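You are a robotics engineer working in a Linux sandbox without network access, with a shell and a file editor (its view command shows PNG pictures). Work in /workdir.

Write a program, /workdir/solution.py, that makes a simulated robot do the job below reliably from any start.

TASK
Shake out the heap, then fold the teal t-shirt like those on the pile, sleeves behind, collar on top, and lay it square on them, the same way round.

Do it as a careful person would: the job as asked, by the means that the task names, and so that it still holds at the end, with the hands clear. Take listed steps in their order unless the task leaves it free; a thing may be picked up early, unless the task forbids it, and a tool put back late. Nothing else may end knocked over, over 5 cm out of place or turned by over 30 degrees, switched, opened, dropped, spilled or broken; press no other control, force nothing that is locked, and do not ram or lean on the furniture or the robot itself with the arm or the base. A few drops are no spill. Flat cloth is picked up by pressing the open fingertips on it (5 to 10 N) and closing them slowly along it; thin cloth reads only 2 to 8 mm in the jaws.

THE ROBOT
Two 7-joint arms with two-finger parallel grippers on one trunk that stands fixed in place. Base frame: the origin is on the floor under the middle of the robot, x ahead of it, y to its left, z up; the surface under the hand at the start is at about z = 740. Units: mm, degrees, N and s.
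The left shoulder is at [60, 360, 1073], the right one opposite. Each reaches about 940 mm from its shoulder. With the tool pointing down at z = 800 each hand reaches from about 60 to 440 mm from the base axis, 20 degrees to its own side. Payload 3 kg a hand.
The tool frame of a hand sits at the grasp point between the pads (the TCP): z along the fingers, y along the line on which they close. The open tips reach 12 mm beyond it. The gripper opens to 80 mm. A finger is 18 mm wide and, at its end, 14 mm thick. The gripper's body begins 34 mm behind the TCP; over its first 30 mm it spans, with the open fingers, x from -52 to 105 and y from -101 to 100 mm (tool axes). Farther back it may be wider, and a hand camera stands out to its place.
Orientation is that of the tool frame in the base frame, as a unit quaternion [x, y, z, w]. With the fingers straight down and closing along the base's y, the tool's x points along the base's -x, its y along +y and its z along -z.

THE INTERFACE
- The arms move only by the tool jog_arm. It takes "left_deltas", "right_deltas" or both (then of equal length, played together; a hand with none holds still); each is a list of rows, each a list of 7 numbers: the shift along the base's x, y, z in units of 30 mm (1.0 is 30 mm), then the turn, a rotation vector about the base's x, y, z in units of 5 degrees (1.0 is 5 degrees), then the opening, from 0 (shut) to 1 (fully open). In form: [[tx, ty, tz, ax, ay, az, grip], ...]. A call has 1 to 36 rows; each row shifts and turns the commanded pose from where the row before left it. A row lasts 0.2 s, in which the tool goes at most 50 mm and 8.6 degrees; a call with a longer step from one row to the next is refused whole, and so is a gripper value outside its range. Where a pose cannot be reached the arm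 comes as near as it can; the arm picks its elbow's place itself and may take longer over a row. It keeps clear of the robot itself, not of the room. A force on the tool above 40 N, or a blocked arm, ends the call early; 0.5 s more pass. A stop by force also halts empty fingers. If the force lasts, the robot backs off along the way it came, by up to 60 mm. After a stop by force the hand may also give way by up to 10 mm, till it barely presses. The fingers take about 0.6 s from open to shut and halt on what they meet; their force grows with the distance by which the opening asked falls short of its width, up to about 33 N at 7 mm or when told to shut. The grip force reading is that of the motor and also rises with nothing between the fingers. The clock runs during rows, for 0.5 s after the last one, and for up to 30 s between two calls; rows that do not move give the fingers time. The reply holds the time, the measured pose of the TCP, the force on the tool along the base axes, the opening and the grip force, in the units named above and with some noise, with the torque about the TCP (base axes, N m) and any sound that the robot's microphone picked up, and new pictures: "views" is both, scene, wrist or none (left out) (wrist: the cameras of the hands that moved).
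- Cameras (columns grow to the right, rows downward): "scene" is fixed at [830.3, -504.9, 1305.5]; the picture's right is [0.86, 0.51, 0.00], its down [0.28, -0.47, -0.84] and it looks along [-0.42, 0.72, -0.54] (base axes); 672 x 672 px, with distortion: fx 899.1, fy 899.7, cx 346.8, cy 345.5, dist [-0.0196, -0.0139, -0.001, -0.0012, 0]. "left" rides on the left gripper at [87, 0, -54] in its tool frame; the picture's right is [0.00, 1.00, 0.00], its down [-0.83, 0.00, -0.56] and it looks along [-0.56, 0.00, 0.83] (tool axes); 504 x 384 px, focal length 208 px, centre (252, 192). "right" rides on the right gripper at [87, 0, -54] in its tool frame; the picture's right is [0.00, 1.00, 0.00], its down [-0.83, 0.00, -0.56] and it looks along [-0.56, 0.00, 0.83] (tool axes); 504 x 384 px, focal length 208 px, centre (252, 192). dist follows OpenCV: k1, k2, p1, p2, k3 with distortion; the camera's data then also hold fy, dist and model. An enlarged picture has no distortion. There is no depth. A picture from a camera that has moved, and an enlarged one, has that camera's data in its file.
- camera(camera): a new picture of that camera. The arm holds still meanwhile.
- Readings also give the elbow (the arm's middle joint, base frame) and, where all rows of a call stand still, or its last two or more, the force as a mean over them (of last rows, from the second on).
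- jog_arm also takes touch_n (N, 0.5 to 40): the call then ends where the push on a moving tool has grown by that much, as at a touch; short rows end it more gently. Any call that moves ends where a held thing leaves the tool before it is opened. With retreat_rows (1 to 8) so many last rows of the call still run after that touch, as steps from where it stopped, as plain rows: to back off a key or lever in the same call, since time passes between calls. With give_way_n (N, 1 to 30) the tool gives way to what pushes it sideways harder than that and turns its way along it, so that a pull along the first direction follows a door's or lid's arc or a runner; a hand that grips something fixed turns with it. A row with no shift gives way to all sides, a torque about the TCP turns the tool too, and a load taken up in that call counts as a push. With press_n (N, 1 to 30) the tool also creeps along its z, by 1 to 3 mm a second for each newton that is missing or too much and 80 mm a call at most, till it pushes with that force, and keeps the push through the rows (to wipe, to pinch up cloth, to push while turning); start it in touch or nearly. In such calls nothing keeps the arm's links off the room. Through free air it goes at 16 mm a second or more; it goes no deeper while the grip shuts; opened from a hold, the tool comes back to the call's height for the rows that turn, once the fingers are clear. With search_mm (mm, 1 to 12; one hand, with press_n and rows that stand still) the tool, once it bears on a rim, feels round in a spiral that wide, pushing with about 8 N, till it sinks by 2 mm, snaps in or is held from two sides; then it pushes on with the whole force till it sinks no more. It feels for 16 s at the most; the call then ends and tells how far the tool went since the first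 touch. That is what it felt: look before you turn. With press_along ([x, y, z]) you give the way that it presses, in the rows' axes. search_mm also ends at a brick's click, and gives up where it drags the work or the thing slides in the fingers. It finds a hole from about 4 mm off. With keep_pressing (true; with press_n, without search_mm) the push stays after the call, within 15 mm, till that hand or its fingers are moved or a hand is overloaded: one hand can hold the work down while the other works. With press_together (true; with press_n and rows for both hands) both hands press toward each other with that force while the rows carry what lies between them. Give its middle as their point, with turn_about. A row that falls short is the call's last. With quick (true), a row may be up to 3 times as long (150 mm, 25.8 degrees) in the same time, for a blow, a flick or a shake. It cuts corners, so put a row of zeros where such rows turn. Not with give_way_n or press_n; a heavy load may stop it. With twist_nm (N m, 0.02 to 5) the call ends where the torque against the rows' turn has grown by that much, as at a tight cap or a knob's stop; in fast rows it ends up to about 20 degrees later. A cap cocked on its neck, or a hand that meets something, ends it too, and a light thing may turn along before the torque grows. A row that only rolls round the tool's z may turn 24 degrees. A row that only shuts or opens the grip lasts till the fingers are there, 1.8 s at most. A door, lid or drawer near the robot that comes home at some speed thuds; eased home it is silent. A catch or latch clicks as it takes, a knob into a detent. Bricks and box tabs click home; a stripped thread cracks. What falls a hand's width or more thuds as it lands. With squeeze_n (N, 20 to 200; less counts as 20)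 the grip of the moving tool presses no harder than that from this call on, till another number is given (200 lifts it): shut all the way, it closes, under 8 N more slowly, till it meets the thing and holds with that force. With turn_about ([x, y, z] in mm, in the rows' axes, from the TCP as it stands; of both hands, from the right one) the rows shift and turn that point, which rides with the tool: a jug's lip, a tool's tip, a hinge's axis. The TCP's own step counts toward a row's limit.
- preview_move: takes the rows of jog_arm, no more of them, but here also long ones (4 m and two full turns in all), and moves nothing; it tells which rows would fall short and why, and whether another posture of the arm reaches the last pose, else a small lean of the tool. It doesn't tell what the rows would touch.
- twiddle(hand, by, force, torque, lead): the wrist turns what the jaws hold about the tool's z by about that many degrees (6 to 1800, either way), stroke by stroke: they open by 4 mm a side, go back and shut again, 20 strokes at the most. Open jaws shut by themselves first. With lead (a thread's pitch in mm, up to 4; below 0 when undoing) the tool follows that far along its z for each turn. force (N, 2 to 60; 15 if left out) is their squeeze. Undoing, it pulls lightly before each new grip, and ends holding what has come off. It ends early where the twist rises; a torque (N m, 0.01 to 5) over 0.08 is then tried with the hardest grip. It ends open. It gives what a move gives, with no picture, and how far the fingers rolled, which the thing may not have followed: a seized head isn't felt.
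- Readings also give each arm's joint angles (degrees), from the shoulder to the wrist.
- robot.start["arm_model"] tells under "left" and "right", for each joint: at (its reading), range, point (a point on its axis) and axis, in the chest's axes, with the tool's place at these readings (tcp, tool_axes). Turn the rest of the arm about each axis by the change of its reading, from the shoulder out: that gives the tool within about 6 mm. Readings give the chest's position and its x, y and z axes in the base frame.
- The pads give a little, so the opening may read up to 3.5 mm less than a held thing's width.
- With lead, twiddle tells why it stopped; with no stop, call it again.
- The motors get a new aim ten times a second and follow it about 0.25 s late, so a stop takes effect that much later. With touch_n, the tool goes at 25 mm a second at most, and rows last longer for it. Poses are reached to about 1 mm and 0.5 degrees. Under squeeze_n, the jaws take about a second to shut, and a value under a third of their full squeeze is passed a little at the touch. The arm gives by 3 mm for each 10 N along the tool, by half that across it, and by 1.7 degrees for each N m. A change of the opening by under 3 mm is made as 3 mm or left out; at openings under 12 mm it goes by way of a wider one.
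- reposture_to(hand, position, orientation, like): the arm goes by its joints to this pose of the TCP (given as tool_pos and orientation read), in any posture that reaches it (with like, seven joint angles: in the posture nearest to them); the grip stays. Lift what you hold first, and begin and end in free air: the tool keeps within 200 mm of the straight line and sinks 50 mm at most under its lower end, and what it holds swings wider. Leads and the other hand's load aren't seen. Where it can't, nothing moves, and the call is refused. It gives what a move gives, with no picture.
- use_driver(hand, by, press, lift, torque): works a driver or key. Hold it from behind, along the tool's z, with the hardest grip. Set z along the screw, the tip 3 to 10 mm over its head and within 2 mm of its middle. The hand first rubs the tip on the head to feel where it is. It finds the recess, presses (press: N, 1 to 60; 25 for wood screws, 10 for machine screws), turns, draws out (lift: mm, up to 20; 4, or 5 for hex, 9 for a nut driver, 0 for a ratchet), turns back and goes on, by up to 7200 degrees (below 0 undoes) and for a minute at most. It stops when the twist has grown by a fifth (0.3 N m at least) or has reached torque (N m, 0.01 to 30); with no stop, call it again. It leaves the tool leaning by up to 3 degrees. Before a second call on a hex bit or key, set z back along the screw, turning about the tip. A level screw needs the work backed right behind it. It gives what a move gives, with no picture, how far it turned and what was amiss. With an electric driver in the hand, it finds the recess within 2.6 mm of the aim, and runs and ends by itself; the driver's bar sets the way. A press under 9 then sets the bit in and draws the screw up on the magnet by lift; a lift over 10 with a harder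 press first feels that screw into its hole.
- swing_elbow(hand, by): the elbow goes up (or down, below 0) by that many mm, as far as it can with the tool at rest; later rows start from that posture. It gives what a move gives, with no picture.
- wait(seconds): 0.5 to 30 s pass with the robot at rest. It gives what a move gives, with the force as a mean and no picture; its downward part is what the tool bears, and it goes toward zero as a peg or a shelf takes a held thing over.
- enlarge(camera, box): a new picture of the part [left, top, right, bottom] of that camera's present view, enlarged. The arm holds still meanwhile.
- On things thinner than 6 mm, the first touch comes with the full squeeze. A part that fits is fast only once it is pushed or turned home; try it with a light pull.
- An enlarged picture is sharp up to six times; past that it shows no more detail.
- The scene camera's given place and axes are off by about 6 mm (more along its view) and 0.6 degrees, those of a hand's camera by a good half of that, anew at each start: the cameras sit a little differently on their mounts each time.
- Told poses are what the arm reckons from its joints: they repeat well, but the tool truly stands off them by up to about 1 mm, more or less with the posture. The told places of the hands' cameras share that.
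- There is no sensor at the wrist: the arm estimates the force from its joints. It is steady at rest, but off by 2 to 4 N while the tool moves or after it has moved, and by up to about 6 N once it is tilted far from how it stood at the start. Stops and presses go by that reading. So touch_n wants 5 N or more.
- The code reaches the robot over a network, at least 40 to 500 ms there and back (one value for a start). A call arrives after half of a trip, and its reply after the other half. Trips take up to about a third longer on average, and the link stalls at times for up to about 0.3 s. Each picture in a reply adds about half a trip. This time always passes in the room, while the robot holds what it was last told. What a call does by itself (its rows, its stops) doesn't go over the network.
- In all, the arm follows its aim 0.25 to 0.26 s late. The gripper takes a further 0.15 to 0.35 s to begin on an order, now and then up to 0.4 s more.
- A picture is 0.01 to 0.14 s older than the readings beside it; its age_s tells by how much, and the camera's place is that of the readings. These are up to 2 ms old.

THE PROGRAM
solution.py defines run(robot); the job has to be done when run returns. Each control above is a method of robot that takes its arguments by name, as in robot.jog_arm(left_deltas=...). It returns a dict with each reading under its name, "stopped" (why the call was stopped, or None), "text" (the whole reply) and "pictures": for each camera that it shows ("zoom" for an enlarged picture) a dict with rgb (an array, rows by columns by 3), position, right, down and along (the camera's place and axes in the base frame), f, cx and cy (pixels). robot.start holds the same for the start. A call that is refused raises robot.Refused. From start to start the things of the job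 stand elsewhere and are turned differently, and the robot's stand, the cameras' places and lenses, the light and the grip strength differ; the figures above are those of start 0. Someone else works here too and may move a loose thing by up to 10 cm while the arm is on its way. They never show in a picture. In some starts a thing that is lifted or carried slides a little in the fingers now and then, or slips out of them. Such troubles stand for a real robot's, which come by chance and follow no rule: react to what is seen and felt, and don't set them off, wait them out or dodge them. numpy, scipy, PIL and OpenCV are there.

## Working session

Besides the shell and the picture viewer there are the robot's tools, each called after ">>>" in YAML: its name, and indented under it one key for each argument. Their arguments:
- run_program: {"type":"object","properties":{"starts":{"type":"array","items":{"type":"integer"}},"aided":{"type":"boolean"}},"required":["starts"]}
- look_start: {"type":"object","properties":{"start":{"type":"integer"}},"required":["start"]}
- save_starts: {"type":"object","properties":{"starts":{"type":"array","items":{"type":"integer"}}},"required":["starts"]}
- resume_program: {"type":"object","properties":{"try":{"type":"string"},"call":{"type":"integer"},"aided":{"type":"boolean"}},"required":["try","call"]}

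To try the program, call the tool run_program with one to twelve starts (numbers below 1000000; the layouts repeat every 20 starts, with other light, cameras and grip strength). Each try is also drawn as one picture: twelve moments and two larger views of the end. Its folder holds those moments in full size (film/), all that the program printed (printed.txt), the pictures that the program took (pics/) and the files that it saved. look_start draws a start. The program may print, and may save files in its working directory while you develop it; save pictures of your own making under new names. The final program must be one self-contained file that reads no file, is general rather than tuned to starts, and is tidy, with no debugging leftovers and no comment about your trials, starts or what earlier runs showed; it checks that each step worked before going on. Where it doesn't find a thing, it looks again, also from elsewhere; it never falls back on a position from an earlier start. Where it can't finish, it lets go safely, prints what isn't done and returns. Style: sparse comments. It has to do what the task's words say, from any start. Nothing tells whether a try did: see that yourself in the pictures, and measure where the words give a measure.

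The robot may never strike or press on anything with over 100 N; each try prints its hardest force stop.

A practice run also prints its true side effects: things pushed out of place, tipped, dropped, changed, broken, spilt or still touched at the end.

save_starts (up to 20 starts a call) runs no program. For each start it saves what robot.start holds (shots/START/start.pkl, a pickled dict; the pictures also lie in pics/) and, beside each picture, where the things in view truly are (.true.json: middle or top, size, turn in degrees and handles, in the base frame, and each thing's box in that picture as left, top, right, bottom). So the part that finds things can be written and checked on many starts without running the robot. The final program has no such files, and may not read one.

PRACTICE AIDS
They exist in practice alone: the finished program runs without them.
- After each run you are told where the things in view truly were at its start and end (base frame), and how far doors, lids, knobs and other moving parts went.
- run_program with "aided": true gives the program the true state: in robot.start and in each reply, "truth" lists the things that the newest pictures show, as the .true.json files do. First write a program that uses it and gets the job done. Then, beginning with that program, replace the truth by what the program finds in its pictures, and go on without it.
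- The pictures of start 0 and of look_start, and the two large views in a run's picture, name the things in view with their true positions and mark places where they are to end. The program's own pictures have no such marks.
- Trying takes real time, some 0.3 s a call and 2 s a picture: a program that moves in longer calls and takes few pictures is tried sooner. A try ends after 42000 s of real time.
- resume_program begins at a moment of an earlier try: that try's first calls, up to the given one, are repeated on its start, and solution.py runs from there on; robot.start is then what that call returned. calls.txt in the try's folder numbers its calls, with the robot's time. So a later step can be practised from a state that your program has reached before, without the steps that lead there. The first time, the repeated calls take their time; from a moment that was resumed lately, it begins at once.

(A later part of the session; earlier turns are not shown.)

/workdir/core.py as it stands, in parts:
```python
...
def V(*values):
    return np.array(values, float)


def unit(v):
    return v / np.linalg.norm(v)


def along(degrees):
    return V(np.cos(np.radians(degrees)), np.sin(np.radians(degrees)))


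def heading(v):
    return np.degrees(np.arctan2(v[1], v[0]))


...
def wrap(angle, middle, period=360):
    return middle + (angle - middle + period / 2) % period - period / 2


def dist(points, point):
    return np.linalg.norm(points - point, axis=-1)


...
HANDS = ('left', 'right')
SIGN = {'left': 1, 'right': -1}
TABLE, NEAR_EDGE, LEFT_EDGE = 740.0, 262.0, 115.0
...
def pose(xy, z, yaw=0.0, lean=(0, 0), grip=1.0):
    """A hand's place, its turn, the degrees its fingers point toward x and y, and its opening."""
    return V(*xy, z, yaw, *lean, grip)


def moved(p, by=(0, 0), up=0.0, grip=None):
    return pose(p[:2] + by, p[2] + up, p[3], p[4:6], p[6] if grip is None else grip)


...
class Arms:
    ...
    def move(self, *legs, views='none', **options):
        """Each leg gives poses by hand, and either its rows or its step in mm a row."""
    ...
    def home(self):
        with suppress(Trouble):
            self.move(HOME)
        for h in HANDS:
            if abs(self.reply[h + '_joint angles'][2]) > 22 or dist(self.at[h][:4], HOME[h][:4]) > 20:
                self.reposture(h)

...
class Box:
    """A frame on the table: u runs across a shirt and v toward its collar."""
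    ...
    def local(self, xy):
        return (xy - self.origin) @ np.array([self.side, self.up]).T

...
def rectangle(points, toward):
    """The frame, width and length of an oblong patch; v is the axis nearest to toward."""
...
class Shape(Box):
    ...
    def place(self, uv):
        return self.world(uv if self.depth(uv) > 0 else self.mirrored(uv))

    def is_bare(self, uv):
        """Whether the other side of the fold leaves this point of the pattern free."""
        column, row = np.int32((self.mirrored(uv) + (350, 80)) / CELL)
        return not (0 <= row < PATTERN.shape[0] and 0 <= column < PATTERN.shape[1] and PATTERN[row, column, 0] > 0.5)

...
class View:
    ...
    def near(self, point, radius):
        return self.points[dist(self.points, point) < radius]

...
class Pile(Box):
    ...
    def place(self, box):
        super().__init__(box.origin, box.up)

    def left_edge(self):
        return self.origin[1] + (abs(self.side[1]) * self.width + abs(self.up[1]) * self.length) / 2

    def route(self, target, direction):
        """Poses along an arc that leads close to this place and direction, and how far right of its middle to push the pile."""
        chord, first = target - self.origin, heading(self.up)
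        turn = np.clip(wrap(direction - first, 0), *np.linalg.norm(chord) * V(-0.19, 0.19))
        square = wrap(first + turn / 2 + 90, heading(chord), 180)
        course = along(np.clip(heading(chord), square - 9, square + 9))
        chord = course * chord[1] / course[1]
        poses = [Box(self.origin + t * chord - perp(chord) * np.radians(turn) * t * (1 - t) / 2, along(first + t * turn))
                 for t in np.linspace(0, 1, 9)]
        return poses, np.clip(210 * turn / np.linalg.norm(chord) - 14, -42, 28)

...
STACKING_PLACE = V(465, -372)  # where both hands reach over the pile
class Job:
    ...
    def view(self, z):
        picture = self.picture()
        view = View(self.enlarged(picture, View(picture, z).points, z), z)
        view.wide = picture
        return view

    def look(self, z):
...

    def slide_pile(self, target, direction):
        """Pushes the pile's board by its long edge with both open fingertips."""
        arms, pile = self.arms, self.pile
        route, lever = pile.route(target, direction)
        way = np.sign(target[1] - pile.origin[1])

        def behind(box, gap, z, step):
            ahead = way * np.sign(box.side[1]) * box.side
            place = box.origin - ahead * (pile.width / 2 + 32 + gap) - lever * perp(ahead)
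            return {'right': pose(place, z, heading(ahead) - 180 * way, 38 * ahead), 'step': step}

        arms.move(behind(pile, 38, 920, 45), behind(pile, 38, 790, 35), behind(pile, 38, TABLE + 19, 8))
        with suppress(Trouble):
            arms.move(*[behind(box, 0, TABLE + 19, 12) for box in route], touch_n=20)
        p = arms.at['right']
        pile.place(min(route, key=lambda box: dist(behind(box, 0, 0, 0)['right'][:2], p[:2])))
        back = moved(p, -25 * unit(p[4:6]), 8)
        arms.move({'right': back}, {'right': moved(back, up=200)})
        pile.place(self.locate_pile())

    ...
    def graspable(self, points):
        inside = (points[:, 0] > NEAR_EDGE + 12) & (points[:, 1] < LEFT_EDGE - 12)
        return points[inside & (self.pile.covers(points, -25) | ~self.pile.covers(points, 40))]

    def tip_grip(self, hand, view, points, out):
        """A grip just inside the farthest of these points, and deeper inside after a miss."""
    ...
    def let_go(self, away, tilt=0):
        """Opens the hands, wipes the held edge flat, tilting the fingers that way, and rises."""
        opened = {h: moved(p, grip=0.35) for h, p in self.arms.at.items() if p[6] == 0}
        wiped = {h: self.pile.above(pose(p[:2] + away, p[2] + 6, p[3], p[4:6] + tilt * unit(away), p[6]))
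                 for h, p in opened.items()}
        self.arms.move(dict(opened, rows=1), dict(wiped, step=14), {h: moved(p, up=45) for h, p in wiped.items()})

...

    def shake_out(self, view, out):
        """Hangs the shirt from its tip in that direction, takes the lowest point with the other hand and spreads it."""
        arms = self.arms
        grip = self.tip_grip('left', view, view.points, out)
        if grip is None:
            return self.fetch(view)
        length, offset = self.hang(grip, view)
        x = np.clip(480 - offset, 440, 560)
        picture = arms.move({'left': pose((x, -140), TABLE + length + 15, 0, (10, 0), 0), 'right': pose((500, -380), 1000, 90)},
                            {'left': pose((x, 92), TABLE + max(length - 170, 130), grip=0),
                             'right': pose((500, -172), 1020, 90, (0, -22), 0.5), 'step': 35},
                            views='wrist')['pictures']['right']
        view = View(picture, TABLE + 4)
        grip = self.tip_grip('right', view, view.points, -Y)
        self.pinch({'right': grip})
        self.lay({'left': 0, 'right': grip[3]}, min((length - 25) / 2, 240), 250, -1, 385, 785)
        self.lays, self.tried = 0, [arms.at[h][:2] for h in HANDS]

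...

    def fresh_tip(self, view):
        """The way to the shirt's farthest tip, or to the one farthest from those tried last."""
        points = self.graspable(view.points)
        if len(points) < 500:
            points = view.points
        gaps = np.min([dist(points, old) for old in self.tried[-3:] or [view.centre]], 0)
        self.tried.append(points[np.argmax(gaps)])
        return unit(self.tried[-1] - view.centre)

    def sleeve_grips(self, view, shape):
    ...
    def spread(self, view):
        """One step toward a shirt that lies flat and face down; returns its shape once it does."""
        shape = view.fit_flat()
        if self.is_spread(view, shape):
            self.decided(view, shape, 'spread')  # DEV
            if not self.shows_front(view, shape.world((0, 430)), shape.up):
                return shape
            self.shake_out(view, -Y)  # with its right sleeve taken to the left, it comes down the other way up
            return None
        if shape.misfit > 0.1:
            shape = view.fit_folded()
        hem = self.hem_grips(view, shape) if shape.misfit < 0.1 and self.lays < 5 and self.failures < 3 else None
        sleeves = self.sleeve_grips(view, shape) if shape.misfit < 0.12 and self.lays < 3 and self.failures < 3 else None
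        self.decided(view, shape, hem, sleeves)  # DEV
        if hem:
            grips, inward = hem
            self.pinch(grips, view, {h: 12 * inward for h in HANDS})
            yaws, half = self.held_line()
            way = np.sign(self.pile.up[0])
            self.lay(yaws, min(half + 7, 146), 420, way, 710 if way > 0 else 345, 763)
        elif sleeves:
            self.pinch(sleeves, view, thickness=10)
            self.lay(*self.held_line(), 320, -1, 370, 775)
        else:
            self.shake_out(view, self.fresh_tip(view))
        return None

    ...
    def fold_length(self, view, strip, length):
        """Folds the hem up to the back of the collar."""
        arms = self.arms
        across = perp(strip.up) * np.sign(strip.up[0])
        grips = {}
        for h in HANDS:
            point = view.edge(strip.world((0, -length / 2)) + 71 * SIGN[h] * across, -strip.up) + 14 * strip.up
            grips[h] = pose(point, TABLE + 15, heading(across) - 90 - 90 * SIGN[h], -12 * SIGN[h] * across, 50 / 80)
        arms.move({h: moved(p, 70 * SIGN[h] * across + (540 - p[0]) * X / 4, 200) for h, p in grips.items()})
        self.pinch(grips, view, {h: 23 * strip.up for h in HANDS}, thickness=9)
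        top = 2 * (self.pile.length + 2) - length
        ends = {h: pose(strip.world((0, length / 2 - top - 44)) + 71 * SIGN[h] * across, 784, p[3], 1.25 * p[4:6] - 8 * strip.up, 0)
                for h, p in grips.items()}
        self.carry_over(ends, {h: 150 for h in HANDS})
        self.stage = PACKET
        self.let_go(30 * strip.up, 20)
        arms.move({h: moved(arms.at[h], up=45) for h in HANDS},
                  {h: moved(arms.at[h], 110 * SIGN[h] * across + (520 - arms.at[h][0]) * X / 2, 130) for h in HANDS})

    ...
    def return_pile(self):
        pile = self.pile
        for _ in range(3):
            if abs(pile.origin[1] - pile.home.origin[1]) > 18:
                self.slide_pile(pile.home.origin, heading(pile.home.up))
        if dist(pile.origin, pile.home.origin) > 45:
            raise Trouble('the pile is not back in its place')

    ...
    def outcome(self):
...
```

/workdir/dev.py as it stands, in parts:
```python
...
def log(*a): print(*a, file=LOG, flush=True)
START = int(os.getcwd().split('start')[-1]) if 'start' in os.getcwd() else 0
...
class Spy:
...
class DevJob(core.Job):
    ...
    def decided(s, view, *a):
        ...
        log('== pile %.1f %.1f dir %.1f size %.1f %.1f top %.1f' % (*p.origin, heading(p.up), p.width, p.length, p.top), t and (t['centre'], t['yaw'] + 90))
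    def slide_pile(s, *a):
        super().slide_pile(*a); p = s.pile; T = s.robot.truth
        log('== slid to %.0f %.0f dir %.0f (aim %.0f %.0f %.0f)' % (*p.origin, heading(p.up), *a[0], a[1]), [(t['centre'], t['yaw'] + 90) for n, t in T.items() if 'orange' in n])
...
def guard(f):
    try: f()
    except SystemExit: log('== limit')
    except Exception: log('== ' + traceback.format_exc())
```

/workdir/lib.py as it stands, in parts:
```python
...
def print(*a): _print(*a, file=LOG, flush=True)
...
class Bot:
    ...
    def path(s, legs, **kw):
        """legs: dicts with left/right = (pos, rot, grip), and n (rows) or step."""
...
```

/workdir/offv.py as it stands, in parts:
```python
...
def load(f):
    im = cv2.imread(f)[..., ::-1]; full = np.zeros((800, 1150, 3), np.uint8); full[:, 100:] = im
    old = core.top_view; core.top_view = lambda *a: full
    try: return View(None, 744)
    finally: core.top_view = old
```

```bash
cd /workdir; python3 - <<'E'
s=open('core.py').read()
def rep(a,b):
    global s
    assert s.count(a)==1,(a,s.count(a))
    s=s.replace(a,b)
rep('''    def route(self, target, direction):
        """Poses along an arc that leads close to this place and direction, and how far right of its middle to push the pile."""
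        chord, first = target - self.origin, heading(self.up)
        turn = np.clip(wrap(direction - first, 0), *np.linalg.norm(chord) * V(-0.19, 0.19))
''','''    def route(self, target, direction, slack):
        """Poses along an arc that leads close to this place and direction, and how far right of its middle to push the pile."""
        chord, first = target - self.origin, heading(self.up)
        turn, drift = wrap(direction - first, 0), wrap(heading(chord) - first - 90, 0, 180)
        turn += np.clip(np.clip(turn, 2 * drift - 14, 2 * drift + 14) - turn, -slack, slack)
        turn = np.clip(turn, *np.linalg.norm(chord) * V(-0.19, 0.19))
''')
rep('''    def slide_pile(self, target, direction):''','''    def slide_pile(self, target, direction, slack=0):''')
rep('pile.route(target, direction)','pile.route(target, direction, slack)')
rep('self.slide_pile(pile.home.origin, heading(pile.home.up))','self.slide_pile(pile.home.origin, heading(pile.home.up), slack=10)')
rep('''    def shake_out(self, view, out):
        """Hangs the shirt from its tip in that direction, takes the lowest point with the other hand and spreads it."""
        arms = self.arms
        grip = self.tip_grip('left', view, view.points, out)
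        if grip is None:''','''    def shake_out(self, view, grip):
        """Hangs the shirt from this grip, takes the lowest point with the other hand and spreads it."""
        arms = self.arms
        if grip is None:''')
rep('''    def fresh_tip(self, view):
        """The way to the shirt's farthest tip, or to the one farthest from those tried last."""
        points = self.graspable(view.points)
''','''    def hanging_grip(self, view, shape):
        """A grip on a sleeve that lies bare, or else on the tip farthest from those tried last."""
        if shape.misfit < 0.12 and self.failures < 2:
            sleeves = [shape.place(uv) for uv in (V(205, 295), V(-205, 295)) if shape.is_bare(uv)]
            for tip in sorted(sleeves, key=lambda p: -p[1]):
                grip = self.tip_grip('left', view, view.near(tip, 75), unit(tip - view.centre))
                if grip is not None:
                    return grip
        points = self.graspable(view.points)
''')
rep('''        return unit(self.tried[-1] - view.centre)
''','''        return self.tip_grip('left', view, view.points, unit(self.tried[-1] - view.centre))
''')
rep('''            self.shake_out(view, -Y)  # with its right sleeve taken to the left, it comes down the other way up
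''','''            # with its right sleeve taken to the left, it comes down the other way up
            self.shake_out(view, self.tip_grip('left', view, view.points, -Y))
''')
rep('self.shake_out(view, self.fresh_tip(view))','self.shake_out(view, self.hanging_grip(view, shape))')
open('core.py','w').write(s)
s=open('dev.py').read()
s=s.replace("def slide_pile(s, *a):\n        super().slide_pile(*a);","def slide_pile(s, *a, **k):\n        super().slide_pile(*a, **k);")
open('dev.py','w').write(s)
E
cat > troute.py <<'E'
import pickle, numpy as np
from core import *
P = pickle.load(open('piles.pkl', 'rb'))
for k in sorted(P):
    c, d = P[k]; p = Pile(Box(V(*c[:2]), along(d)), 189, 229, 789); out = f'{k:2d} {c[:2]} {d:4.0f} le {p.left_edge():.0f}'
    def go(t, d, slack=0):
        global out
        r, lever = p.route(t, d, slack); p.place(r[-1]); out += ' -> %.0f %.0f %.0f' % (*p.origin, heading(p.up))
    if p.left_edge() > -440: go(V(470, p.origin[1] - 455 - p.left_edge()), heading(p.up))
    go(STACKING_PLACE, 8)
    go(p.home.origin, heading(p.home.up), 10)
    print(out, 'err %.0f %.0f' % (dist(p.origin, p.home.origin), heading(p.up) - d))
E
python3 troute.py; cat solution.py; sed -n 85,100p runs/032_start73/calls.txt | cut -c1-200
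```

```text
 0 [461.0, -568.0]   16 le -446 -> 451 -372 8 -> 461 -568 12 err 0 -4
 1 [453.0, -556.0]    8 le -446 -> 456 -372 8 -> 453 -556 4 err 0 -4
 2 [464.0, -533.0]  -14 le -414 -> 460 -574 -14 -> 465 -372 8 -> 464 -533 -14 err 0 0
 3 [427.0, -494.0]   -3 le -394 -> 433 -555 -3 -> 454 -372 8 -> 430 -494 -13 err 3 -10
 4 [446.0, -605.0]  -15 le -484 -> 465 -372 8 -> 446 -605 -15 err 0 0
 5 [468.0, -445.0]   -5 le -341 -> 470 -559 -5 -> 465 -372 8 -> 468 -445 -5 err 0 0
 6 [462.0, -572.0]    5 le -468 -> 465 -372 8 -> 462 -572 4 err 0 -1
 7 [463.0, -486.0]  -23 le -354 -> 438 -587 -23 -> 465 -372 8 -> 463 -486 -14 err 0 9
 8 [447.0, -603.0]    7 le -495 -> 453 -372 8 -> 447 -603 3 err 0 -4
 9 [467.0, -484.0]  -11 le -369 -> 464 -570 -11 -> 465 -372 8 -> 467 -484 -11 err 0 0
10 [436.0, -574.0]   -2 le -476 -> 457 -372 8 -> 436 -574 -6 err 0 -4
11 [454.0, -549.0]   23 le -417 -> 470 -587 23 -> 446 -372 8 -> 454 -549 13 err 0 -10
12 [434.0, -533.0]    2 le -435 -> 438 -553 2 -> 451 -372 8 -> 434 -533 -6 err 0 -8
13 [487.0, -576.0]    1 le -480 -> 465 -372 8 -> 487 -576 1 err 0 0
15 [485.0, -522.0]  -15 le -401 -> 470 -576 -15 -> 465 -372 8 -> 485 -522 -7 err 0 8
16 [454.0, -467.0]   -1 le -371 -> 466 -551 -1 -> 465 -372 8 -> 454 -467 -7 err 0 -6
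18 [483.0, -612.0]  -22 le -481 -> 475 -372 8 -> 483 -612 -18 err 0 4
import sys; sys.path.insert(0, '/workdir')
from dev import *
def run(robot):
    j = DevJob(Spy(robot)); a = j.arms; j.pile = Pile(Box(V(484, -576), along(2)), 189, 229, 789)
    def f():
        up = -X; across = Y
        def mv(*l): a.move(*l, views='both')
        opened = {h: moved(p, grip=0.35) for h, p in a.at.items()}
        wiped = {h: pose(p[:2] + 30 * up, p[2] + 6, p[3], p[4:6] + 20 * up, p[6]) for h, p in opened.items()}
        mv(dict(opened, rows=1)); mv(dict(wiped, step=14)); mv({h: moved(p, up=45) for h, p in wiped.items()})
        mv({h: moved(a.at[h], up=45) for h in HANDS})
        mv({h: moved(a.at[h], 110 * SIGN[h] * across + (520 - a.at[h][0]) * X / 2, 85) for h in HANDS})
    guard(f)
85 209.7 s jog_arm
86 209.8 s camera
87 210.2 s enlarge
88 213.6 s jog_arm
89 214.9 s jog_arm
90 216.8 s jog_arm
91 218.7 s jog_arm
92 220.8 s jog_arm
93 226.3 s jog_arm
94 229.7 s jog_arm
95 231.5 s jog_arm
96 234.7 s jog_arm
97 237.3 s reposture_to
98 238.8 s reposture_to
99 239.0 s camera
100 239.4 s enlarge
```

```bash
cd /workdir; cat > rel.py <<'E'
from dev import *
def go(robot, release):
    j = DevJob(Spy(robot)); a = j.arms; j.pile = Pile(Box(V(484, -576), along(2)), 189, 229, 789)
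    def f():
        up = -X; across = Y
        def mv(*l, **k): a.move(*l, views='both', **k)
        release(a, mv, up, across)
        mv({h: moved(a.at[h], 110 * SIGN[h] * across + (520 - a.at[h][0]) * X / 2, 960 - a.at[h][2]) for h in HANDS})
        v = j.look(TABLE + 20); box, w, l = rectangle(v.points, up)
        u = box.local(v.points)[:, 0]
        j.decided(v, w, l, 'stick %.0f %.0f' % (np.percentile(u, 99.9) - w / 2, -np.percentile(u, 0.1) - w / 2), 'x %.0f %.0f' % tuple(np.percentile(v.points[:, 0], [0.2, 99.8])))
    guard(f)
E
cat > solution.py <<'E'
import sys; sys.path.insert(0, '/workdir')
from rel import *
def release(a, mv, up, across):
    opened = {h: moved(p, grip=0.45) for h, p in a.at.items()}
    wiped = {h: pose(p[:2] + 30 * up, p[2] + 6, p[3], p[4:6] + t * up, p[6]) for (h, p), t in zip(opened.items(), (-10, 20))}
    mv(dict(opened, rows=1)); mv(dict(wiped, step=14)); mv({h: moved(p, up=45) for h, p in wiped.items()})
    mv({h: moved(a.at[h], up=45) for h in HANDS})
def run(robot): go(robot, release)
E
cat sheet.py
```

```text
import sys, glob
from tv import *
run=sys.argv[1]; starts=sys.argv[2].split(','); n=int(sys.argv[3]); sc=float(sys.argv[4]); ims=[]
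for s in starts:
    fs=sorted(glob.glob(f'runs/{run}_start{s}/top*.png'))[:n]
    for k in range(n):
        ims.append(tv(fs[k],(240,800,-420,160),sc,f'{s}:{k}') if k<len(fs) else np.zeros_like(ims[0]))
grid(ims,n)
```

>>> resume_program:
  try: "032_start73"
  call: 93
  aided: true

```text
start 73: the program ran to its end; ended at 244 s after 10 calls; force stops 0; side effects: none; picture: runs/034_start73/film.png
truly, at the start (base frame, mm): teal t-shirt middle [487.0, -159.0, 772.0], its own corners (two of the hem, then the upper outer ends) [[566.0, -154.0, 741.0], [494.0, -163.0, 741.0], [438.0, -61.0, 741.0], [542.0, -236.0, 741.0]], the middle of its top edge [403.0, -137.0, 745.0], 20% lying open; folded orange t-shirt middle [487.0, -576.0, 779.0], turned -89.0 degrees
truly, at the end (base frame, mm): teal t-shirt middle [431.0, -104.0, 754.0], its own corners (two of the hem, then the upper outer ends) [[333.0, -61.0, 746.0], [329.0, -122.0, 744.0], [421.0, -166.0, 758.0], [432.0, -46.0, 753.0]], the middle of its top edge [318.0, -111.0, 742.0], 28% lying open
```

```bash
cd /workdir; cat runs/034_start73/log.txt | cut -c1-220; ls runs/034_start73/pics; grep '^== top0[5-7]' runs/032_start73/log.txt; cat > relv.py <<'E'
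import sys, glob, cv2, numpy as np
rows=[]
for r in sys.argv[1:]:
    d=glob.glob(f'runs/{r}_start*')[0]
    L=sorted(glob.glob(d+'/pics/*_left.png'))[-5:]
    Z=sorted(glob.glob(d+'/pics/*_zoom.png'))[-1]
    rows.append(np.hstack([cv2.resize(cv2.imread(f),(420,320)) for f in L+[Z]]))
cv2.imwrite('pics/m.png',np.vstack(rows))
E
python3 relv.py 034
```

```text
1  jog_ t=228(16) |376 -37 780 F2 w36.4 q8,143 |374 -179 780 F1 w36.1 q21,148
2  jog_ t=230(16) |347 -37 785 F1 w36.4 q-13,149 |344 -179 786 F3 w36.1 q23,159
3  jog_ t=231(14) |346 -37 832 F2 w36.4 q-22,151 |345 -180 832 F3 w36.1 q22,162
4  jog_ t=233(15) |347 -37 876 F1 w36.4 q-40,152 |345 -180 877 F4 w36.1 q21,163
5  jog_ t=236(3) |434 74 960 F2 w36.4 q-73,152 |433 -290 959 F2 w36.1 q10,150
6 look.home jog_ t=239(3) |558 300 1080 F2 w80.1 q-67,126 |580 -100 1158 F2 w80.1 q22,79
7 home.reposture repo t=242(2) |561 300 1080 F1 w80.1 q-0,126 |580 -100 1157 F3 w80.1 q22,80
8 home.reposture repo t=244(1) |561 300 1080 F1 w80.1 q-0,126 |581 -100 1158 F2 w80.1 q3,79
9 view.picture came T (333 -61 746) (329 -122 744) (421 -166 758) (432 -46 753) (318 -111 742) 0.28 top 781.0
10 view.enlarged enla
== top00 area 38 186.3 215.2 stick 6 5 x 316 532
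121_left.json
121_left.png
121_right.json
121_right.png
121_scene.json
121_scene.png
122_left.json
122_left.png
122_right.json
122_right.png
122_scene.json
122_scene.png
123_left.json
123_left.png
123_right.json
123_right.png
123_scene.json
123_scene.png
124_left.json
124_left.png
124_right.json
124_right.png
124_scene.json
124_scene.png
125_left.json
125_left.png
125_right.json
125_right.png
125_scene.json
125_scene.png
129_right.json
129_right.png
130_zoom.json
130_zoom.png
== top05 area 77 181.1 430.9
== top06 area 38 187.8 213.1
== top07 area 38 187.8 213.4
```

View /workdir/pics/m.png

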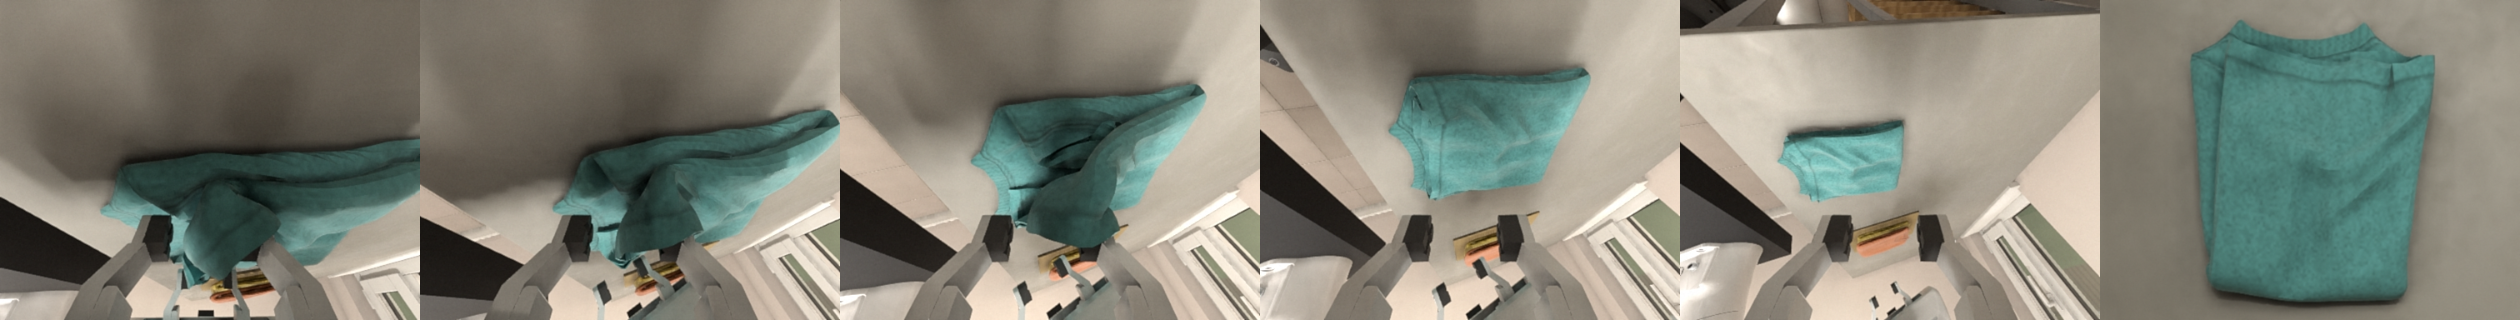

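```bash
cd /workdir; cat > solution.py <<'E'
import sys; sys.path.insert(0, '/workdir')
from rel import *
def release(a, mv, up, across):
    opened = {h: moved(p, grip=0.35) for h, p in a.at.items()}
    wiped = {h: pose(p[:2] + 45 * up - 14 * SIGN[h] * across, p[2] + 3, p[3], p[4:6] + 24 * up - 4 * SIGN[h] * across, p[6]) for h, p in opened.items()}
    mv(dict(opened, rows=1)); mv(dict(wiped, step=14)); mv({h: moved(p, up=45) for h, p in wiped.items()})
    mv({h: moved(a.at[h], up=45) for h in HANDS})
def run(robot): go(robot, release)
E
```

```text
(no output)
```

>>> resume_program:
  try: "032_start73"
  call: 93
  aided: true

```text
start 73: the program ran to its end; ended at 246 s after 10 calls; force stops 0; side effects: none; picture: runs/035_start73/film.png
truly, at the start (base frame, mm): teal t-shirt middle [487.0, -159.0, 772.0], its own corners (two of the hem, then the upper outer ends) [[566.0, -154.0, 741.0], [494.0, -163.0, 741.0], [438.0, -61.0, 741.0], [542.0, -236.0, 741.0]], the middle of its top edge [403.0, -137.0, 745.0], 20% lying open; folded orange t-shirt middle [487.0, -576.0, 779.0], turned -89.0 degrees
truly, at the end (base frame, mm): teal t-shirt middle [430.0, -106.0, 754.0], its own corners (two of the hem, then the upper outer ends) [[331.0, -83.0, 747.0], [328.0, -124.0, 744.0], [421.0, -166.0, 757.0], [432.0, -46.0, 753.0]], the middle of its top edge [318.0, -111.0, 742.0], 28% lying open
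```

```bash
cd /workdir; cat runs/035_start73/log.txt | cut -c1-220; python3 relv.py 035
```

```text
1  jog_ t=228(16) |376 -37 780 F2 w28.3 q8,143 |374 -179 780 F1 w28.3 q21,148
2  jog_ t=230(21) |332 -51 782 F1 w28.3 q46,140 |330 -165 783 F3 w28.3 q27,158
3  jog_ t=232(16) |331 -51 828 F3 w28.3 q54,141 |331 -165 828 F2 w28.3 q26,161
4  jog_ t=234(2) |331 -51 873 F0 w28.3 q64,142 |330 -165 873 F2 w28.3 q26,162
5  jog_ t=236(2) |426 59 960 F2 w28.3 q94,139 |426 -276 960 F2 w28.3 q13,148
6 look.home jog_ t=239(3) |561 301 1080 F2 w80.1 q124,126 |582 -100 1157 F2 w80.1 q24,79
7 home.reposture repo t=244(3) |561 300 1080 F1 w80.1 q1,126 |581 -100 1157 F2 w80.1 q24,79
8 home.reposture repo t=245(1) |561 300 1080 F3 w80.1 q1,126 |582 -100 1158 F1 w80.1 q4,78
9 view.picture came T (331 -83 747) (328 -124 744) (421 -166 757) (432 -46 753) (318 -111 742) 0.28 top 787.0
10 view.enlarged enla
== top00 area 37 181.6 212.8 stick 4 3 x 317 530
```

View /workdir/pics/m.png

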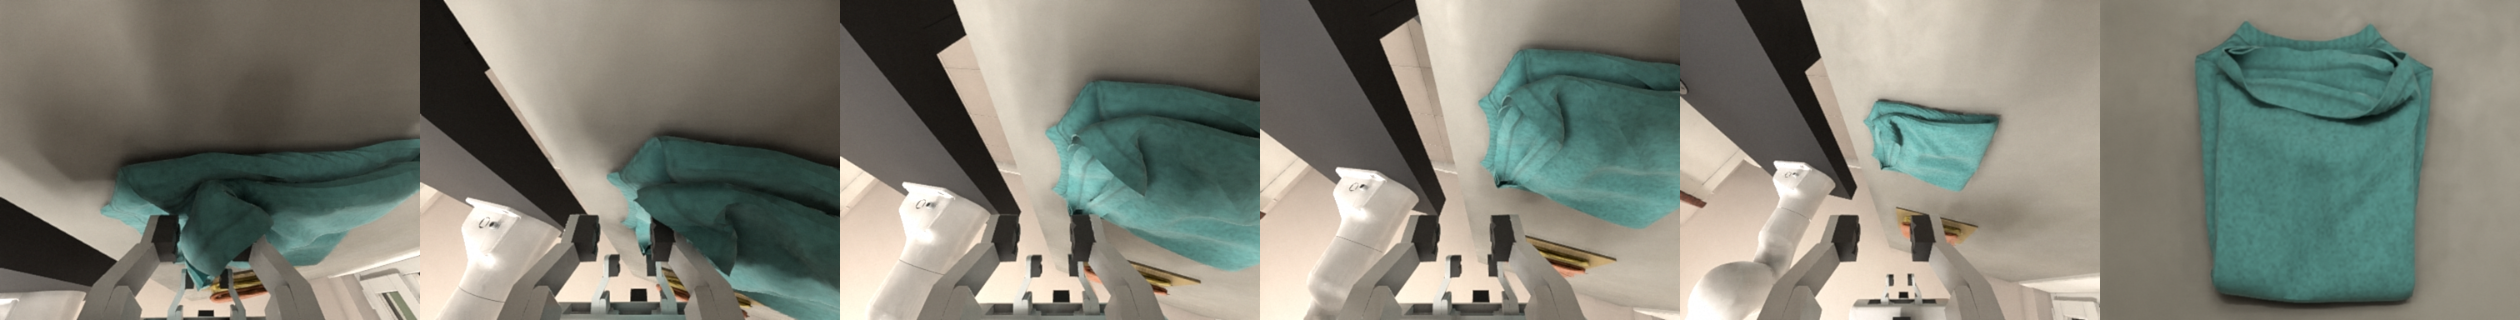

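```bash
cd /workdir; cat runs/033_start73/log.txt | cut -c1-220; cat > solution.py <<'E'
import sys; sys.path.insert(0, '/workdir')
from rel import *
def release(a, mv, up, across):
    opened = {h: moved(p, grip=0.35) for h, p in a.at.items()}
    wiped = {h: pose(p[:2] + 48 * up, p[2] + 3, p[3], p[4:6] + 20 * up, p[6]) for h, p in opened.items()}
    mv(dict(opened, rows=1)); mv(dict(wiped, step=14)); mv({h: moved(p, up=45) for h, p in wiped.items()})
    mv({h: moved(a.at[h], up=45) for h in HANDS})
def run(robot): go(robot, release)
E
```

```text
1  jog_ t=228(14) |376 -37 780 F2 w28.3 q8,143 |374 -179 780 F1 w28.3 q21,148
2  jog_ t=230(14) |347 -37 786 F1 w28.3 q40,140 |345 -178 786 F3 w28.3 q23,159
3  jog_ t=232(14) |346 -37 830 F3 w28.3 q48,141 |345 -179 832 F2 w28.3 q22,162
4  jog_ t=233(9) |347 -37 876 F2 w28.3 q58,142 |345 -180 877 F1 w28.3 q21,163
5  jog_ t=236(7) |433 73 961 F2 w28.3 q62,138 |432 -289 961 F4 w28.3 q9,150
```

>>> resume_program:
  try: "032_start73"
  call: 93
  aided: true

```text
start 73: the program ran to its end; ended at 245 s after 10 calls; force stops 0; side effects: none; picture: runs/036_start73/film.png
truly, at the start (base frame, mm): teal t-shirt middle [487.0, -159.0, 772.0], its own corners (two of the hem, then the upper outer ends) [[566.0, -154.0, 741.0], [494.0, -163.0, 741.0], [438.0, -61.0, 741.0], [542.0, -236.0, 741.0]], the middle of its top edge [403.0, -137.0, 745.0], 20% lying open; folded orange t-shirt middle [487.0, -576.0, 779.0], turned -89.0 degrees
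truly, at the end (base frame, mm): teal t-shirt middle [427.0, -105.0, 754.0], its own corners (two of the hem, then the upper outer ends) [[326.0, -83.0, 746.0], [327.0, -126.0, 744.0], [420.0, -166.0, 758.0], [428.0, -45.0, 753.0]], the middle of its top edge [316.0, -113.0, 742.0], 27% lying open
```

```bash
cd /workdir; cat runs/036_start73/log.txt | cut -c1-220; python3 relv.py 036
```

```text
1  jog_ t=228(19) |376 -37 780 F2 w28.3 q8,143 |374 -179 780 F1 w28.3 q21,148
2  jog_ t=230(19) |329 -37 783 F1 w28.3 q40,142 |326 -179 782 F4 w28.3 q26,161
3  jog_ t=231(14) |328 -38 828 F2 w28.3 q49,143 |327 -180 829 F2 w28.3 q26,164
4  jog_ t=233(6) |328 -37 873 F1 w28.3 q59,144 |328 -179 874 F4 w28.3 q25,165
5  jog_ t=236(3) |424 73 960 F3 w28.3 q64,140 |423 -288 960 F2 w28.3 q12,151
6 look.home jog_ t=239(3) |561 300 1080 F2 w80.1 q65,125 |582 -99 1157 F2 w80.1 q26,79
7 home.reposture repo t=242(2) |560 300 1080 F1 w80.1 q0,126 |581 -100 1157 F2 w80.1 q26,80
8 home.reposture repo t=244(1) |560 300 1081 F0 w80.1 q0,126 |581 -99 1158 F0 w80.1 q4,79
9 view.picture came T (326 -83 746) (327 -126 744) (420 -166 758) (428 -45 753) (316 -113 742) 0.27 top 781.0
10 view.enlarged enla
== top00 area 37 182.0 212.1 stick 4 4 x 315 527
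```

View /workdir/pics/m.png

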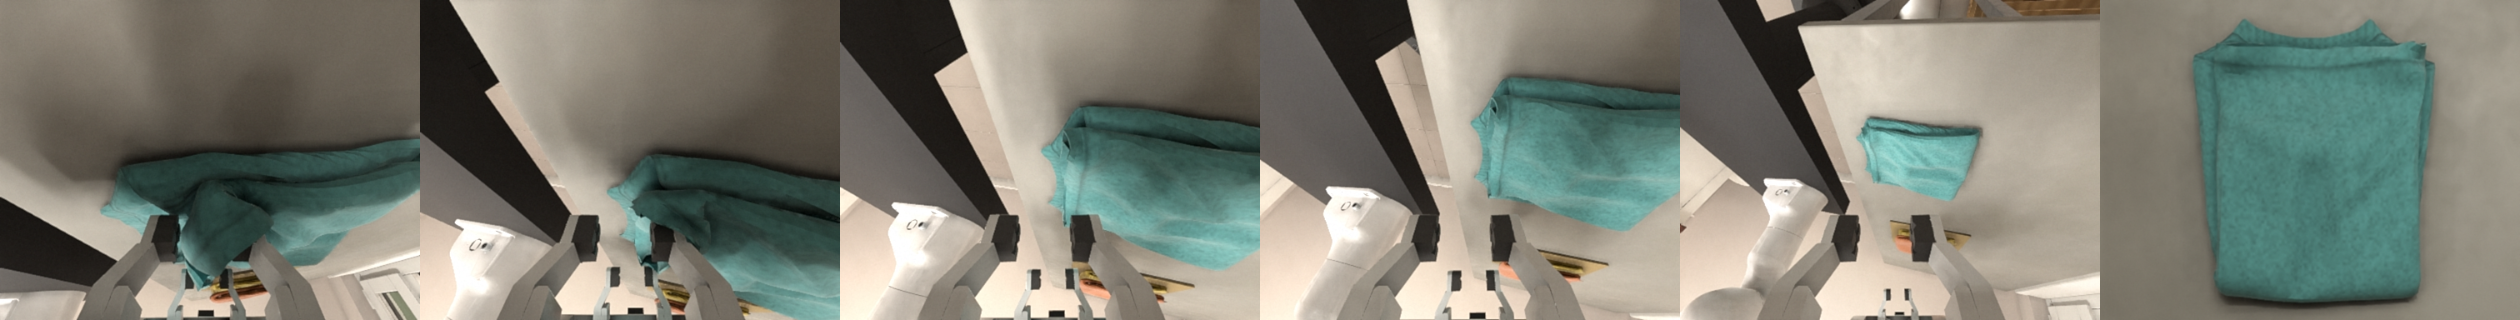

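```bash
cd /workdir; grep -n 'carry_over\|let_go' runs/032_start73/log.txt runs/032_start66/log.txt | cut -c1-200; grep -n '784\|780' core.py; grep -n -A12 'top07' runs/032_start72/log.txt | cut -c1-170; sed -n '136,145p' runs/032_start72/calls.txt
```

```text
runs/032_start73/log.txt:35:32 lay.let_go jog_ t=75(28) |354 81 837 F3 w28.3 q10,149 |353 -393 838 F2 w27.7 q-3,168
runs/032_start73/log.txt:49:45 lay.let_go jog_ t=113(18) |339 80 829 F2 w28.3 q15,151 |338 -353 827 F2 w27.7 q18,170
runs/032_start73/log.txt:64:59 lay.let_go jog_ t=151(15) |740 33 814 F3 w27.7 q10,83 |740 -258 814 F3 w28.0 q5,104
runs/032_start73/log.txt:77:70 fold_side.carry_over jog_ t=170(30) |716 -79 764 F3 w2.5 q6,56 |420 -71 771 F3 w3.1 q6,142
runs/032_start73/log.txt:78:71 fold_side.let_go jog_ t=172(23) |716 -93 815 F1 w27.4 q7,55 |419 -85 822 F1 w28.0 q9,146
runs/032_start73/log.txt:90:82 fold_side.carry_over jog_ t=198(38) |399 -164 770 F2 w4.5 q9,108 |719 -154 763 F3 w3.1 q1,90
runs/032_start73/log.txt:91:83 fold_side.let_go jog_ t=200(26) |400 -150 820 F2 w28.3 q11,112 |720 -140 814 F2 w28.0 q1,91
runs/032_start73/log.txt:102:93 fold_length.carry_over jog_ t=226(68) |376 -37 780 F1 w4.2 q8,143 |374 -179 780 F1 w7.3 q21,148
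runs/032_start73/log.txt:103:94 fold_length.let_go jog_ t=230(42) |346 -37 830 F3 w28.3 q48,141 |345 -178 832 F1 w28.3 q22,162
runs/032_start66/log.txt:36:33 lay.let_go jog_ t=73(23) |356 80 834 F3 w27.8 q27,149 |356 -400 834 F1 w28.2 q-1,166
runs/032_start66/log.txt:50:46 lay.let_go jog_ t=107(29) |339 80 827 F2 w27.8 q35,151 |338 -371 828 F2 w27.5 q20,170
runs/032_start66/log.txt:65:60 lay.let_go jog_ t=142(16) |740 34 815 F2 w28.2 q8,83 |740 -257 815 F2 w27.5 q5,104
runs/032_start66/log.txt:78:71 fold_side.carry_over jog_ t=164(28) |712 -73 764 F2 w3.5 q5,56 |401 -86 770 F2 w2.6 q6,147
runs/032_start66/log.txt:79:72 fold_side.let_go jog_ t=166(18) |713 -86 814 F2 w28.5 q6,54 |401 -100 822 F1 w28.5 q10,150
runs/032_start66/log.txt:90:82 fold_side.carry_over jog_ t=194(41) |402 -187 768 F1 w4.8 q10,103 |717 -151 764 F1 w3.2 q2,90
runs/032_start66/log.txt:91:83 fold_side.let_go jog_ t=196(25) |402 -174 819 F2 w27.8 q10,108 |716 -137 816 F1 w28.2 q2,91
runs/032_start66/log.txt:102:93 fold_length.carry_over jog_ t=222(62) |365 -54 780 F2 w5.1 q2,142 |375 -196 780 F1 w4.8 q25,151
runs/032_start66/log.txt:103:94 fold_length.let_go jog_ t=229(85) |335 -56 831 F1 w28.2 q49,141 |346 -198 832 F1 w27.8 q19,162
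852:        ends = {h: pose(strip.world((0, length / 2 - top - 44)) + 71 * SIGN[h] * across, 784, p[3], 1.25 * p[4:6] - 8 * strip.up, 0)
130:== top07 area 36 182.0 208.1
131-118 locate_pile.sight_pile jog_ t=292(2) |560 299 1080 F3 w79.6 q1,126 |482 -385 1067 F2 w80.0 q-6,117
132-119 sight_pile.picture came T (322 -106 744) (320 -163 748) (429 -202 763) (435 -84 750) (317 -109 742) 0.27 top 783.0
133-120 attempt.stack jog_ t=296(3) |516 7 981 F2 w61.6 q14,118 |518 -253 980 F0 w59.1 q2,131
134-121 stack.pinch jog_ t=298(2) |517 -54 884 F1 w51.5 q15,116 |516 -194 884 F1 w52.0 q5,134
135-122 stack.pinch jog_ t=300(7) |516 -54 773 F2 w51.5 q18,114 |516 -193 773 F0 w52.0 q1,132
136-123 stack.pinch jog_ t=302(29) |515 -56 766 F4 w51.5 q18,113 |515 -194 758 F7 w51.5 q1,132
137-124 stack.pinch jog_ t=304(41) |515 -58 761 F6 w51.5 q18,112 |515 -194 758 F8 w51.8 q1,133
138-125 stack.pinch jog_ t=306(44) |491 -58 761 F5 w8.5 q19,117 |493 -193 760 F8 w6.9 q2,136
139-126 attempt.stack jog_ t=309(52) |415 -52 937 F2 w8.1 q24,136 |414 -197 936 F3 w6.9 q6,159
140-127 attempt.stack jog_ t=311(32) |417 -52 1030 F1 w8.1 q24,131 |417 -195 1031 F3 w6.9 q5,153
141-== swing 12.4 sides 109 -84 w 8.1 6.9 [  23.   14. -208.]
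142-128 attempt.stack jog_ t=313(25) |417 -52 1023 F3 w8.1 q24,132 |418 -196 1036 F4 w6.9 q5,152
136 335.8 s camera
137 336.2 s enlarge
138 336.7 s enlarge
139 338.5 s jog_arm
140 340.6 s jog_arm
141 340.8 s camera
142 341.2 s enlarge
143 344.4 s jog_arm
144 344.6 s camera
145 345.0 s enlarge
```

```bash
cd /workdir; python3 - <<'E'
s=open('core.py').read()
def rep(a,b):
    global s
    assert s.count(a)==1,(a,s.count(a))
    s=s.replace(a,b)
rep('length / 2 - top - 44)) + 71 * SIGN[h] * across, 784,','length / 2 - top - 48)) + 71 * SIGN[h] * across, 781,')
rep('self.let_go(30 * strip.up, 20)','self.let_go(50 * strip.up, 20)')
open('core.py','w').write(s)
E
grep -n -B3 -A8 'top08' runs/032_start72/log.txt | cut -c1-170; grep -n -B3 -A8 'top08' runs/032_start61/log.txt | cut -c1-170; head -3 runs/032_start72/log.txt | cut -c1-100; grep '== pile' runs/032_start72/log.txt
```

```text
150-135 finish.is_neat jog_ t=336(2) |559 300 1080 F2 w80.0 q11,126 |482 -384 1076 F3 w80.0 q6,116
151-136 view.picture came T (538 -320 794) (529 -436 807) (457 -467 796) (432 -330 815) (545 -363 791) 0.28 top 829.0
152-137 view.enlarged enla
153:== top08 area 40 off -2 -1 turn -4 194.0 219.4 edges -7 -2 10 -1 stick 6
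154-138 shows_front.enlarged enla
155-== front True
156-== neat True
157-== TROUBLE the shirt does not lie neatly on the pile
158-139 attempt.put_down jog_ t=338(1) |559 300 1080 F2 w80.0 q11,126 |481 -384 1076 F2 w80.0 q6,116
159-140 look.home jog_ t=341(1) |560 300 1080 F2 w80.0 q11,126 |581 -100 1158 F3 w80.0 q18,79
160-141 view.picture came T (538 -320 794) (529 -436 807) (457 -467 796) (432 -330 815) (545 -363 791) 0.28 top 829.0
161-142 view.enlarged enla
143-130 finish.is_neat jog_ t=309(2) |560 298 1080 F2 w80.0 q4,126 |493 -380 1077 F2 w77.7 q-8,113
144-131 view.picture came T (522 -313 795) (532 -404 794) (497 -439 805) (463 -295 809) (568 -365 775) 0.3 top 825.0
145-132 view.enlarged enla
146:== top08 area 42 off -0 8 turn -0 193.5 221.6 edges -6 10 6 7 stick 3
147-133 shows_front.enlarged enla
148-== front False
149-== neat False
150-== TROUBLE the shirt does not lie neatly on the pile
151-134 attempt.put_down jog_ t=312(1) |561 299 1080 F2 w80.0 q4,126 |493 -380 1077 F2 w77.7 q-8,113
152-135 look.home jog_ t=314(2) |560 300 1080 F1 w80.0 q4,126 |581 -100 1157 F1 w77.7 q5,79
153-136 view.picture came T (522 -313 795) (532 -404 794) (497 -439 805) (463 -295 809) (568 -365 775) 0.3 top 825.0
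154-137 view.enlarged enla
1 find_pile.sight_pile jog_ t=3(2) |558 201 1062 F1 w80.0 q6,124 |521 -499 1068 F2 w80.0 q-12,104
2 sight_pile.picture came T (414 -145 741) (486 -137 741) (542 -239 741) (438 -64 741) (577 -163 745
3 find_pile.sight_pile jog_ t=6(2) |558 201 1062 F1 w80.0 q6,124 |474 -539 1066 F3 w80.0 q-14,112
== pile 430.0 -538.9 dir 3.5 size 186.6 227.1 top 786.4 ([434.0, -533.0, 779.0], 2.0)
```

```bash
cd /workdir; diff core_v3.py core.py | grep '^>' | cut -c1-150 | head -50; cat > solution.py <<'E'
import sys; sys.path.insert(0, '/workdir')
from dev import *
class J(DevJob):
    def is_neat(s):
        r = super().is_neat(); log('== neat', r)
        return r and not (START in (82, 85, 93) and s.poor_stacks == 0)
def run(robot):
    j = J(Spy(robot)); j.limit = 26; guard(j.work); log('==', j.outcome())
E
python3 -c "import core; print('ok')"; cat mock.py | head -40
```

```text
>     green, blue = (g - r) / (g + 8), (b - r) / (g + 8)
>     return (green - 0.3 * blue > 0.125) & (blue > -0.15)
>     def route(self, target, direction, slack):
>         turn, drift = wrap(direction - first, 0), wrap(heading(chord) - first - 90, 0, 180)
>         turn += np.clip(np.clip(turn, 2 * drift - 14, 2 * drift + 14) - turn, -slack, slack)
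>         turn = np.clip(turn, *np.linalg.norm(chord) * V(-0.19, 0.19))
>     def slide_pile(self, target, direction, slack=0):
>         route, lever = pile.route(target, direction, slack)
>         z = self.pile.top + 24 if self.pile.covers(point, -10) else TABLE + 15
>     def shake_out(self, view, grip):
>         """Hangs the shirt from this grip, takes the lowest point with the other hand and spreads it."""
>     def hanging_grip(self, view, shape):
>         """A grip on a sleeve that lies bare, or else on the tip farthest from those tried last."""
>         if shape.misfit < 0.12 and self.failures < 2:
>             sleeves = [shape.place(uv) for uv in (V(205, 295), V(-205, 295)) if shape.is_bare(uv)]
>             for tip in sorted(sleeves, key=lambda p: -p[1]):
>                 grip = self.tip_grip('left', view, view.near(tip, 75), unit(tip - view.centre))
>                 if grip is not None:
>                     return grip
>         return self.tip_grip('left', view, view.points, unit(self.tried[-1] - view.centre))
>             # with its right sleeve taken to the left, it comes down the other way up
>             self.shake_out(view, self.tip_grip('left', view, view.points, -Y))
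>             self.shake_out(view, self.hanging_grip(view, shape))
>         ends = {h: pose(strip.world((0, length / 2 - top - 48)) + 71 * SIGN[h] * across, 781, p[3], 1.25 * p[4:6] - 8 * strip.up, 0)
>         self.let_go(50 * strip.up, 20)
>         try:
>             points = {h: teal_points(pictures[h], 2, middle[2] - 168) - middle for h in HANDS}
>         except Trouble:
>             return 0.0
>         sides = [SIGN[h] * np.percentile(SIGN[h] * points[h][:, :2] @ across, 99.8) for h in HANDS]
>         self.stage = LOOSE  # if it drops on the way, it has to be folded anew
>                 and self.shows_front(view, box.world((0, length / 2 + 3)), box.up))
>                 self.slide_pile(pile.home.origin, heading(pile.home.up), slack=10)
ok
"""Offline stand-in: integrates the rows, shows stored top views (advancing one per stage)."""
import sys, os, numpy as np, cv2
os.makedirs('/tmp/mock', exist_ok=True); os.chdir('/tmp/mock'); sys.path.insert(0, '/workdir')
from dev import *
class Fake:
    class Refused(Exception): pass
    def __init__(s, tops):
        s.tops = tops; s.k = 0; s.t = 0
        s.p = {'left': V(519, 229, 1054), 'right': V(537, -195, 1075)}; s.R = {h: DOWN for h in HANDS}; s.g = {h: 1 for h in HANDS}
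        s.start = s.reply([])
    def pic(s, h):
        R = s.R[h]; pic = dict(position=s.p[h] + R.apply(CAMERA), right=R.apply([0, 1, 0]), down=R.apply([-.83, 0, -.56]), along=R.apply([-.56, 0, .83]), f=208, cx=252, cy=192)
        v, u = np.mgrid[:384, :504]; ray = pic['along'] + ((u - 252) / 208)[..., None] * pic['right'] + ((v - 192) / 208)[..., None] * pic['down']
        P = pic['position'] + ray * ((744 - pic['position'][2]) / np.minimum(ray[..., 2:], -.01))
        im = cv2.imread(s.tops[min(s.k, len(s.tops) - 1)])[..., ::-1]
        pic['rgb'] = cv2.remap(im, (P[..., 1] + 800).astype('f'), (P[..., 0] - 200).astype('f'), cv2.INTER_LINEAR)
        if h == 'right' and s.p['left'][2] > 1250: pic['rgb'][:] = 90; pic['rgb'][225:384, 230:270] = (60, 150, 140)
        return pic
    def reply(s, cams):
        r = dict(time=s.t, stopped=None, text='', pictures={h: s.pic(h) for h in cams})
        for h in HANDS: r.update({h + '_tool_pos': s.p[h].copy(), h + '_orientation': s.R[h].as_quat(), h + '_grip_width': max(3, 80 * s.g[h]), h + '_joint angles': [0] * 7, h + '_ft_force': [0, 0, 6]})
        return r
    def jog_arm(s, views='none', quick=False, **k):
        for h in HANDS:
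            rows = k.get(h + '_deltas', []); assert len(rows) <= 36
            for row in rows:
                assert np.linalg.norm(row[:3]) * 30 <= (150 if quick else 50) and np.linalg.norm(row[3:6]) * 5 <= 8.6, row
                s.p[h] = s.p[h] + 30 * V(*row[:3]); s.R[h] = Rotation.from_rotvec(np.radians(5 * V(*row[3:6]))) * s.R[h]; s.g[h] = row[6]
            if rows: n = len(rows)
        s.t += .2 * n + .7
        return s.reply([h for h in HANDS if h + '_deltas' in k] if views != 'none' else [])
    def camera(s, camera): return s.reply([camera])
    def enlarge(s, camera, box):
        r = s.reply([camera]); r['pictures']['zoom'] = r['pictures'][camera]; return r
    def reposture_to(s, hand, position, orientation, like): s.p[hand] = V(*position); s.R[hand] = Rotation.from_quat(orientation); return s.reply([])
if __name__ == '__main__':
    f = Fake(sys.argv[1:])
    class J(DevJob):
        def step(s):
            try: return super().step()
```

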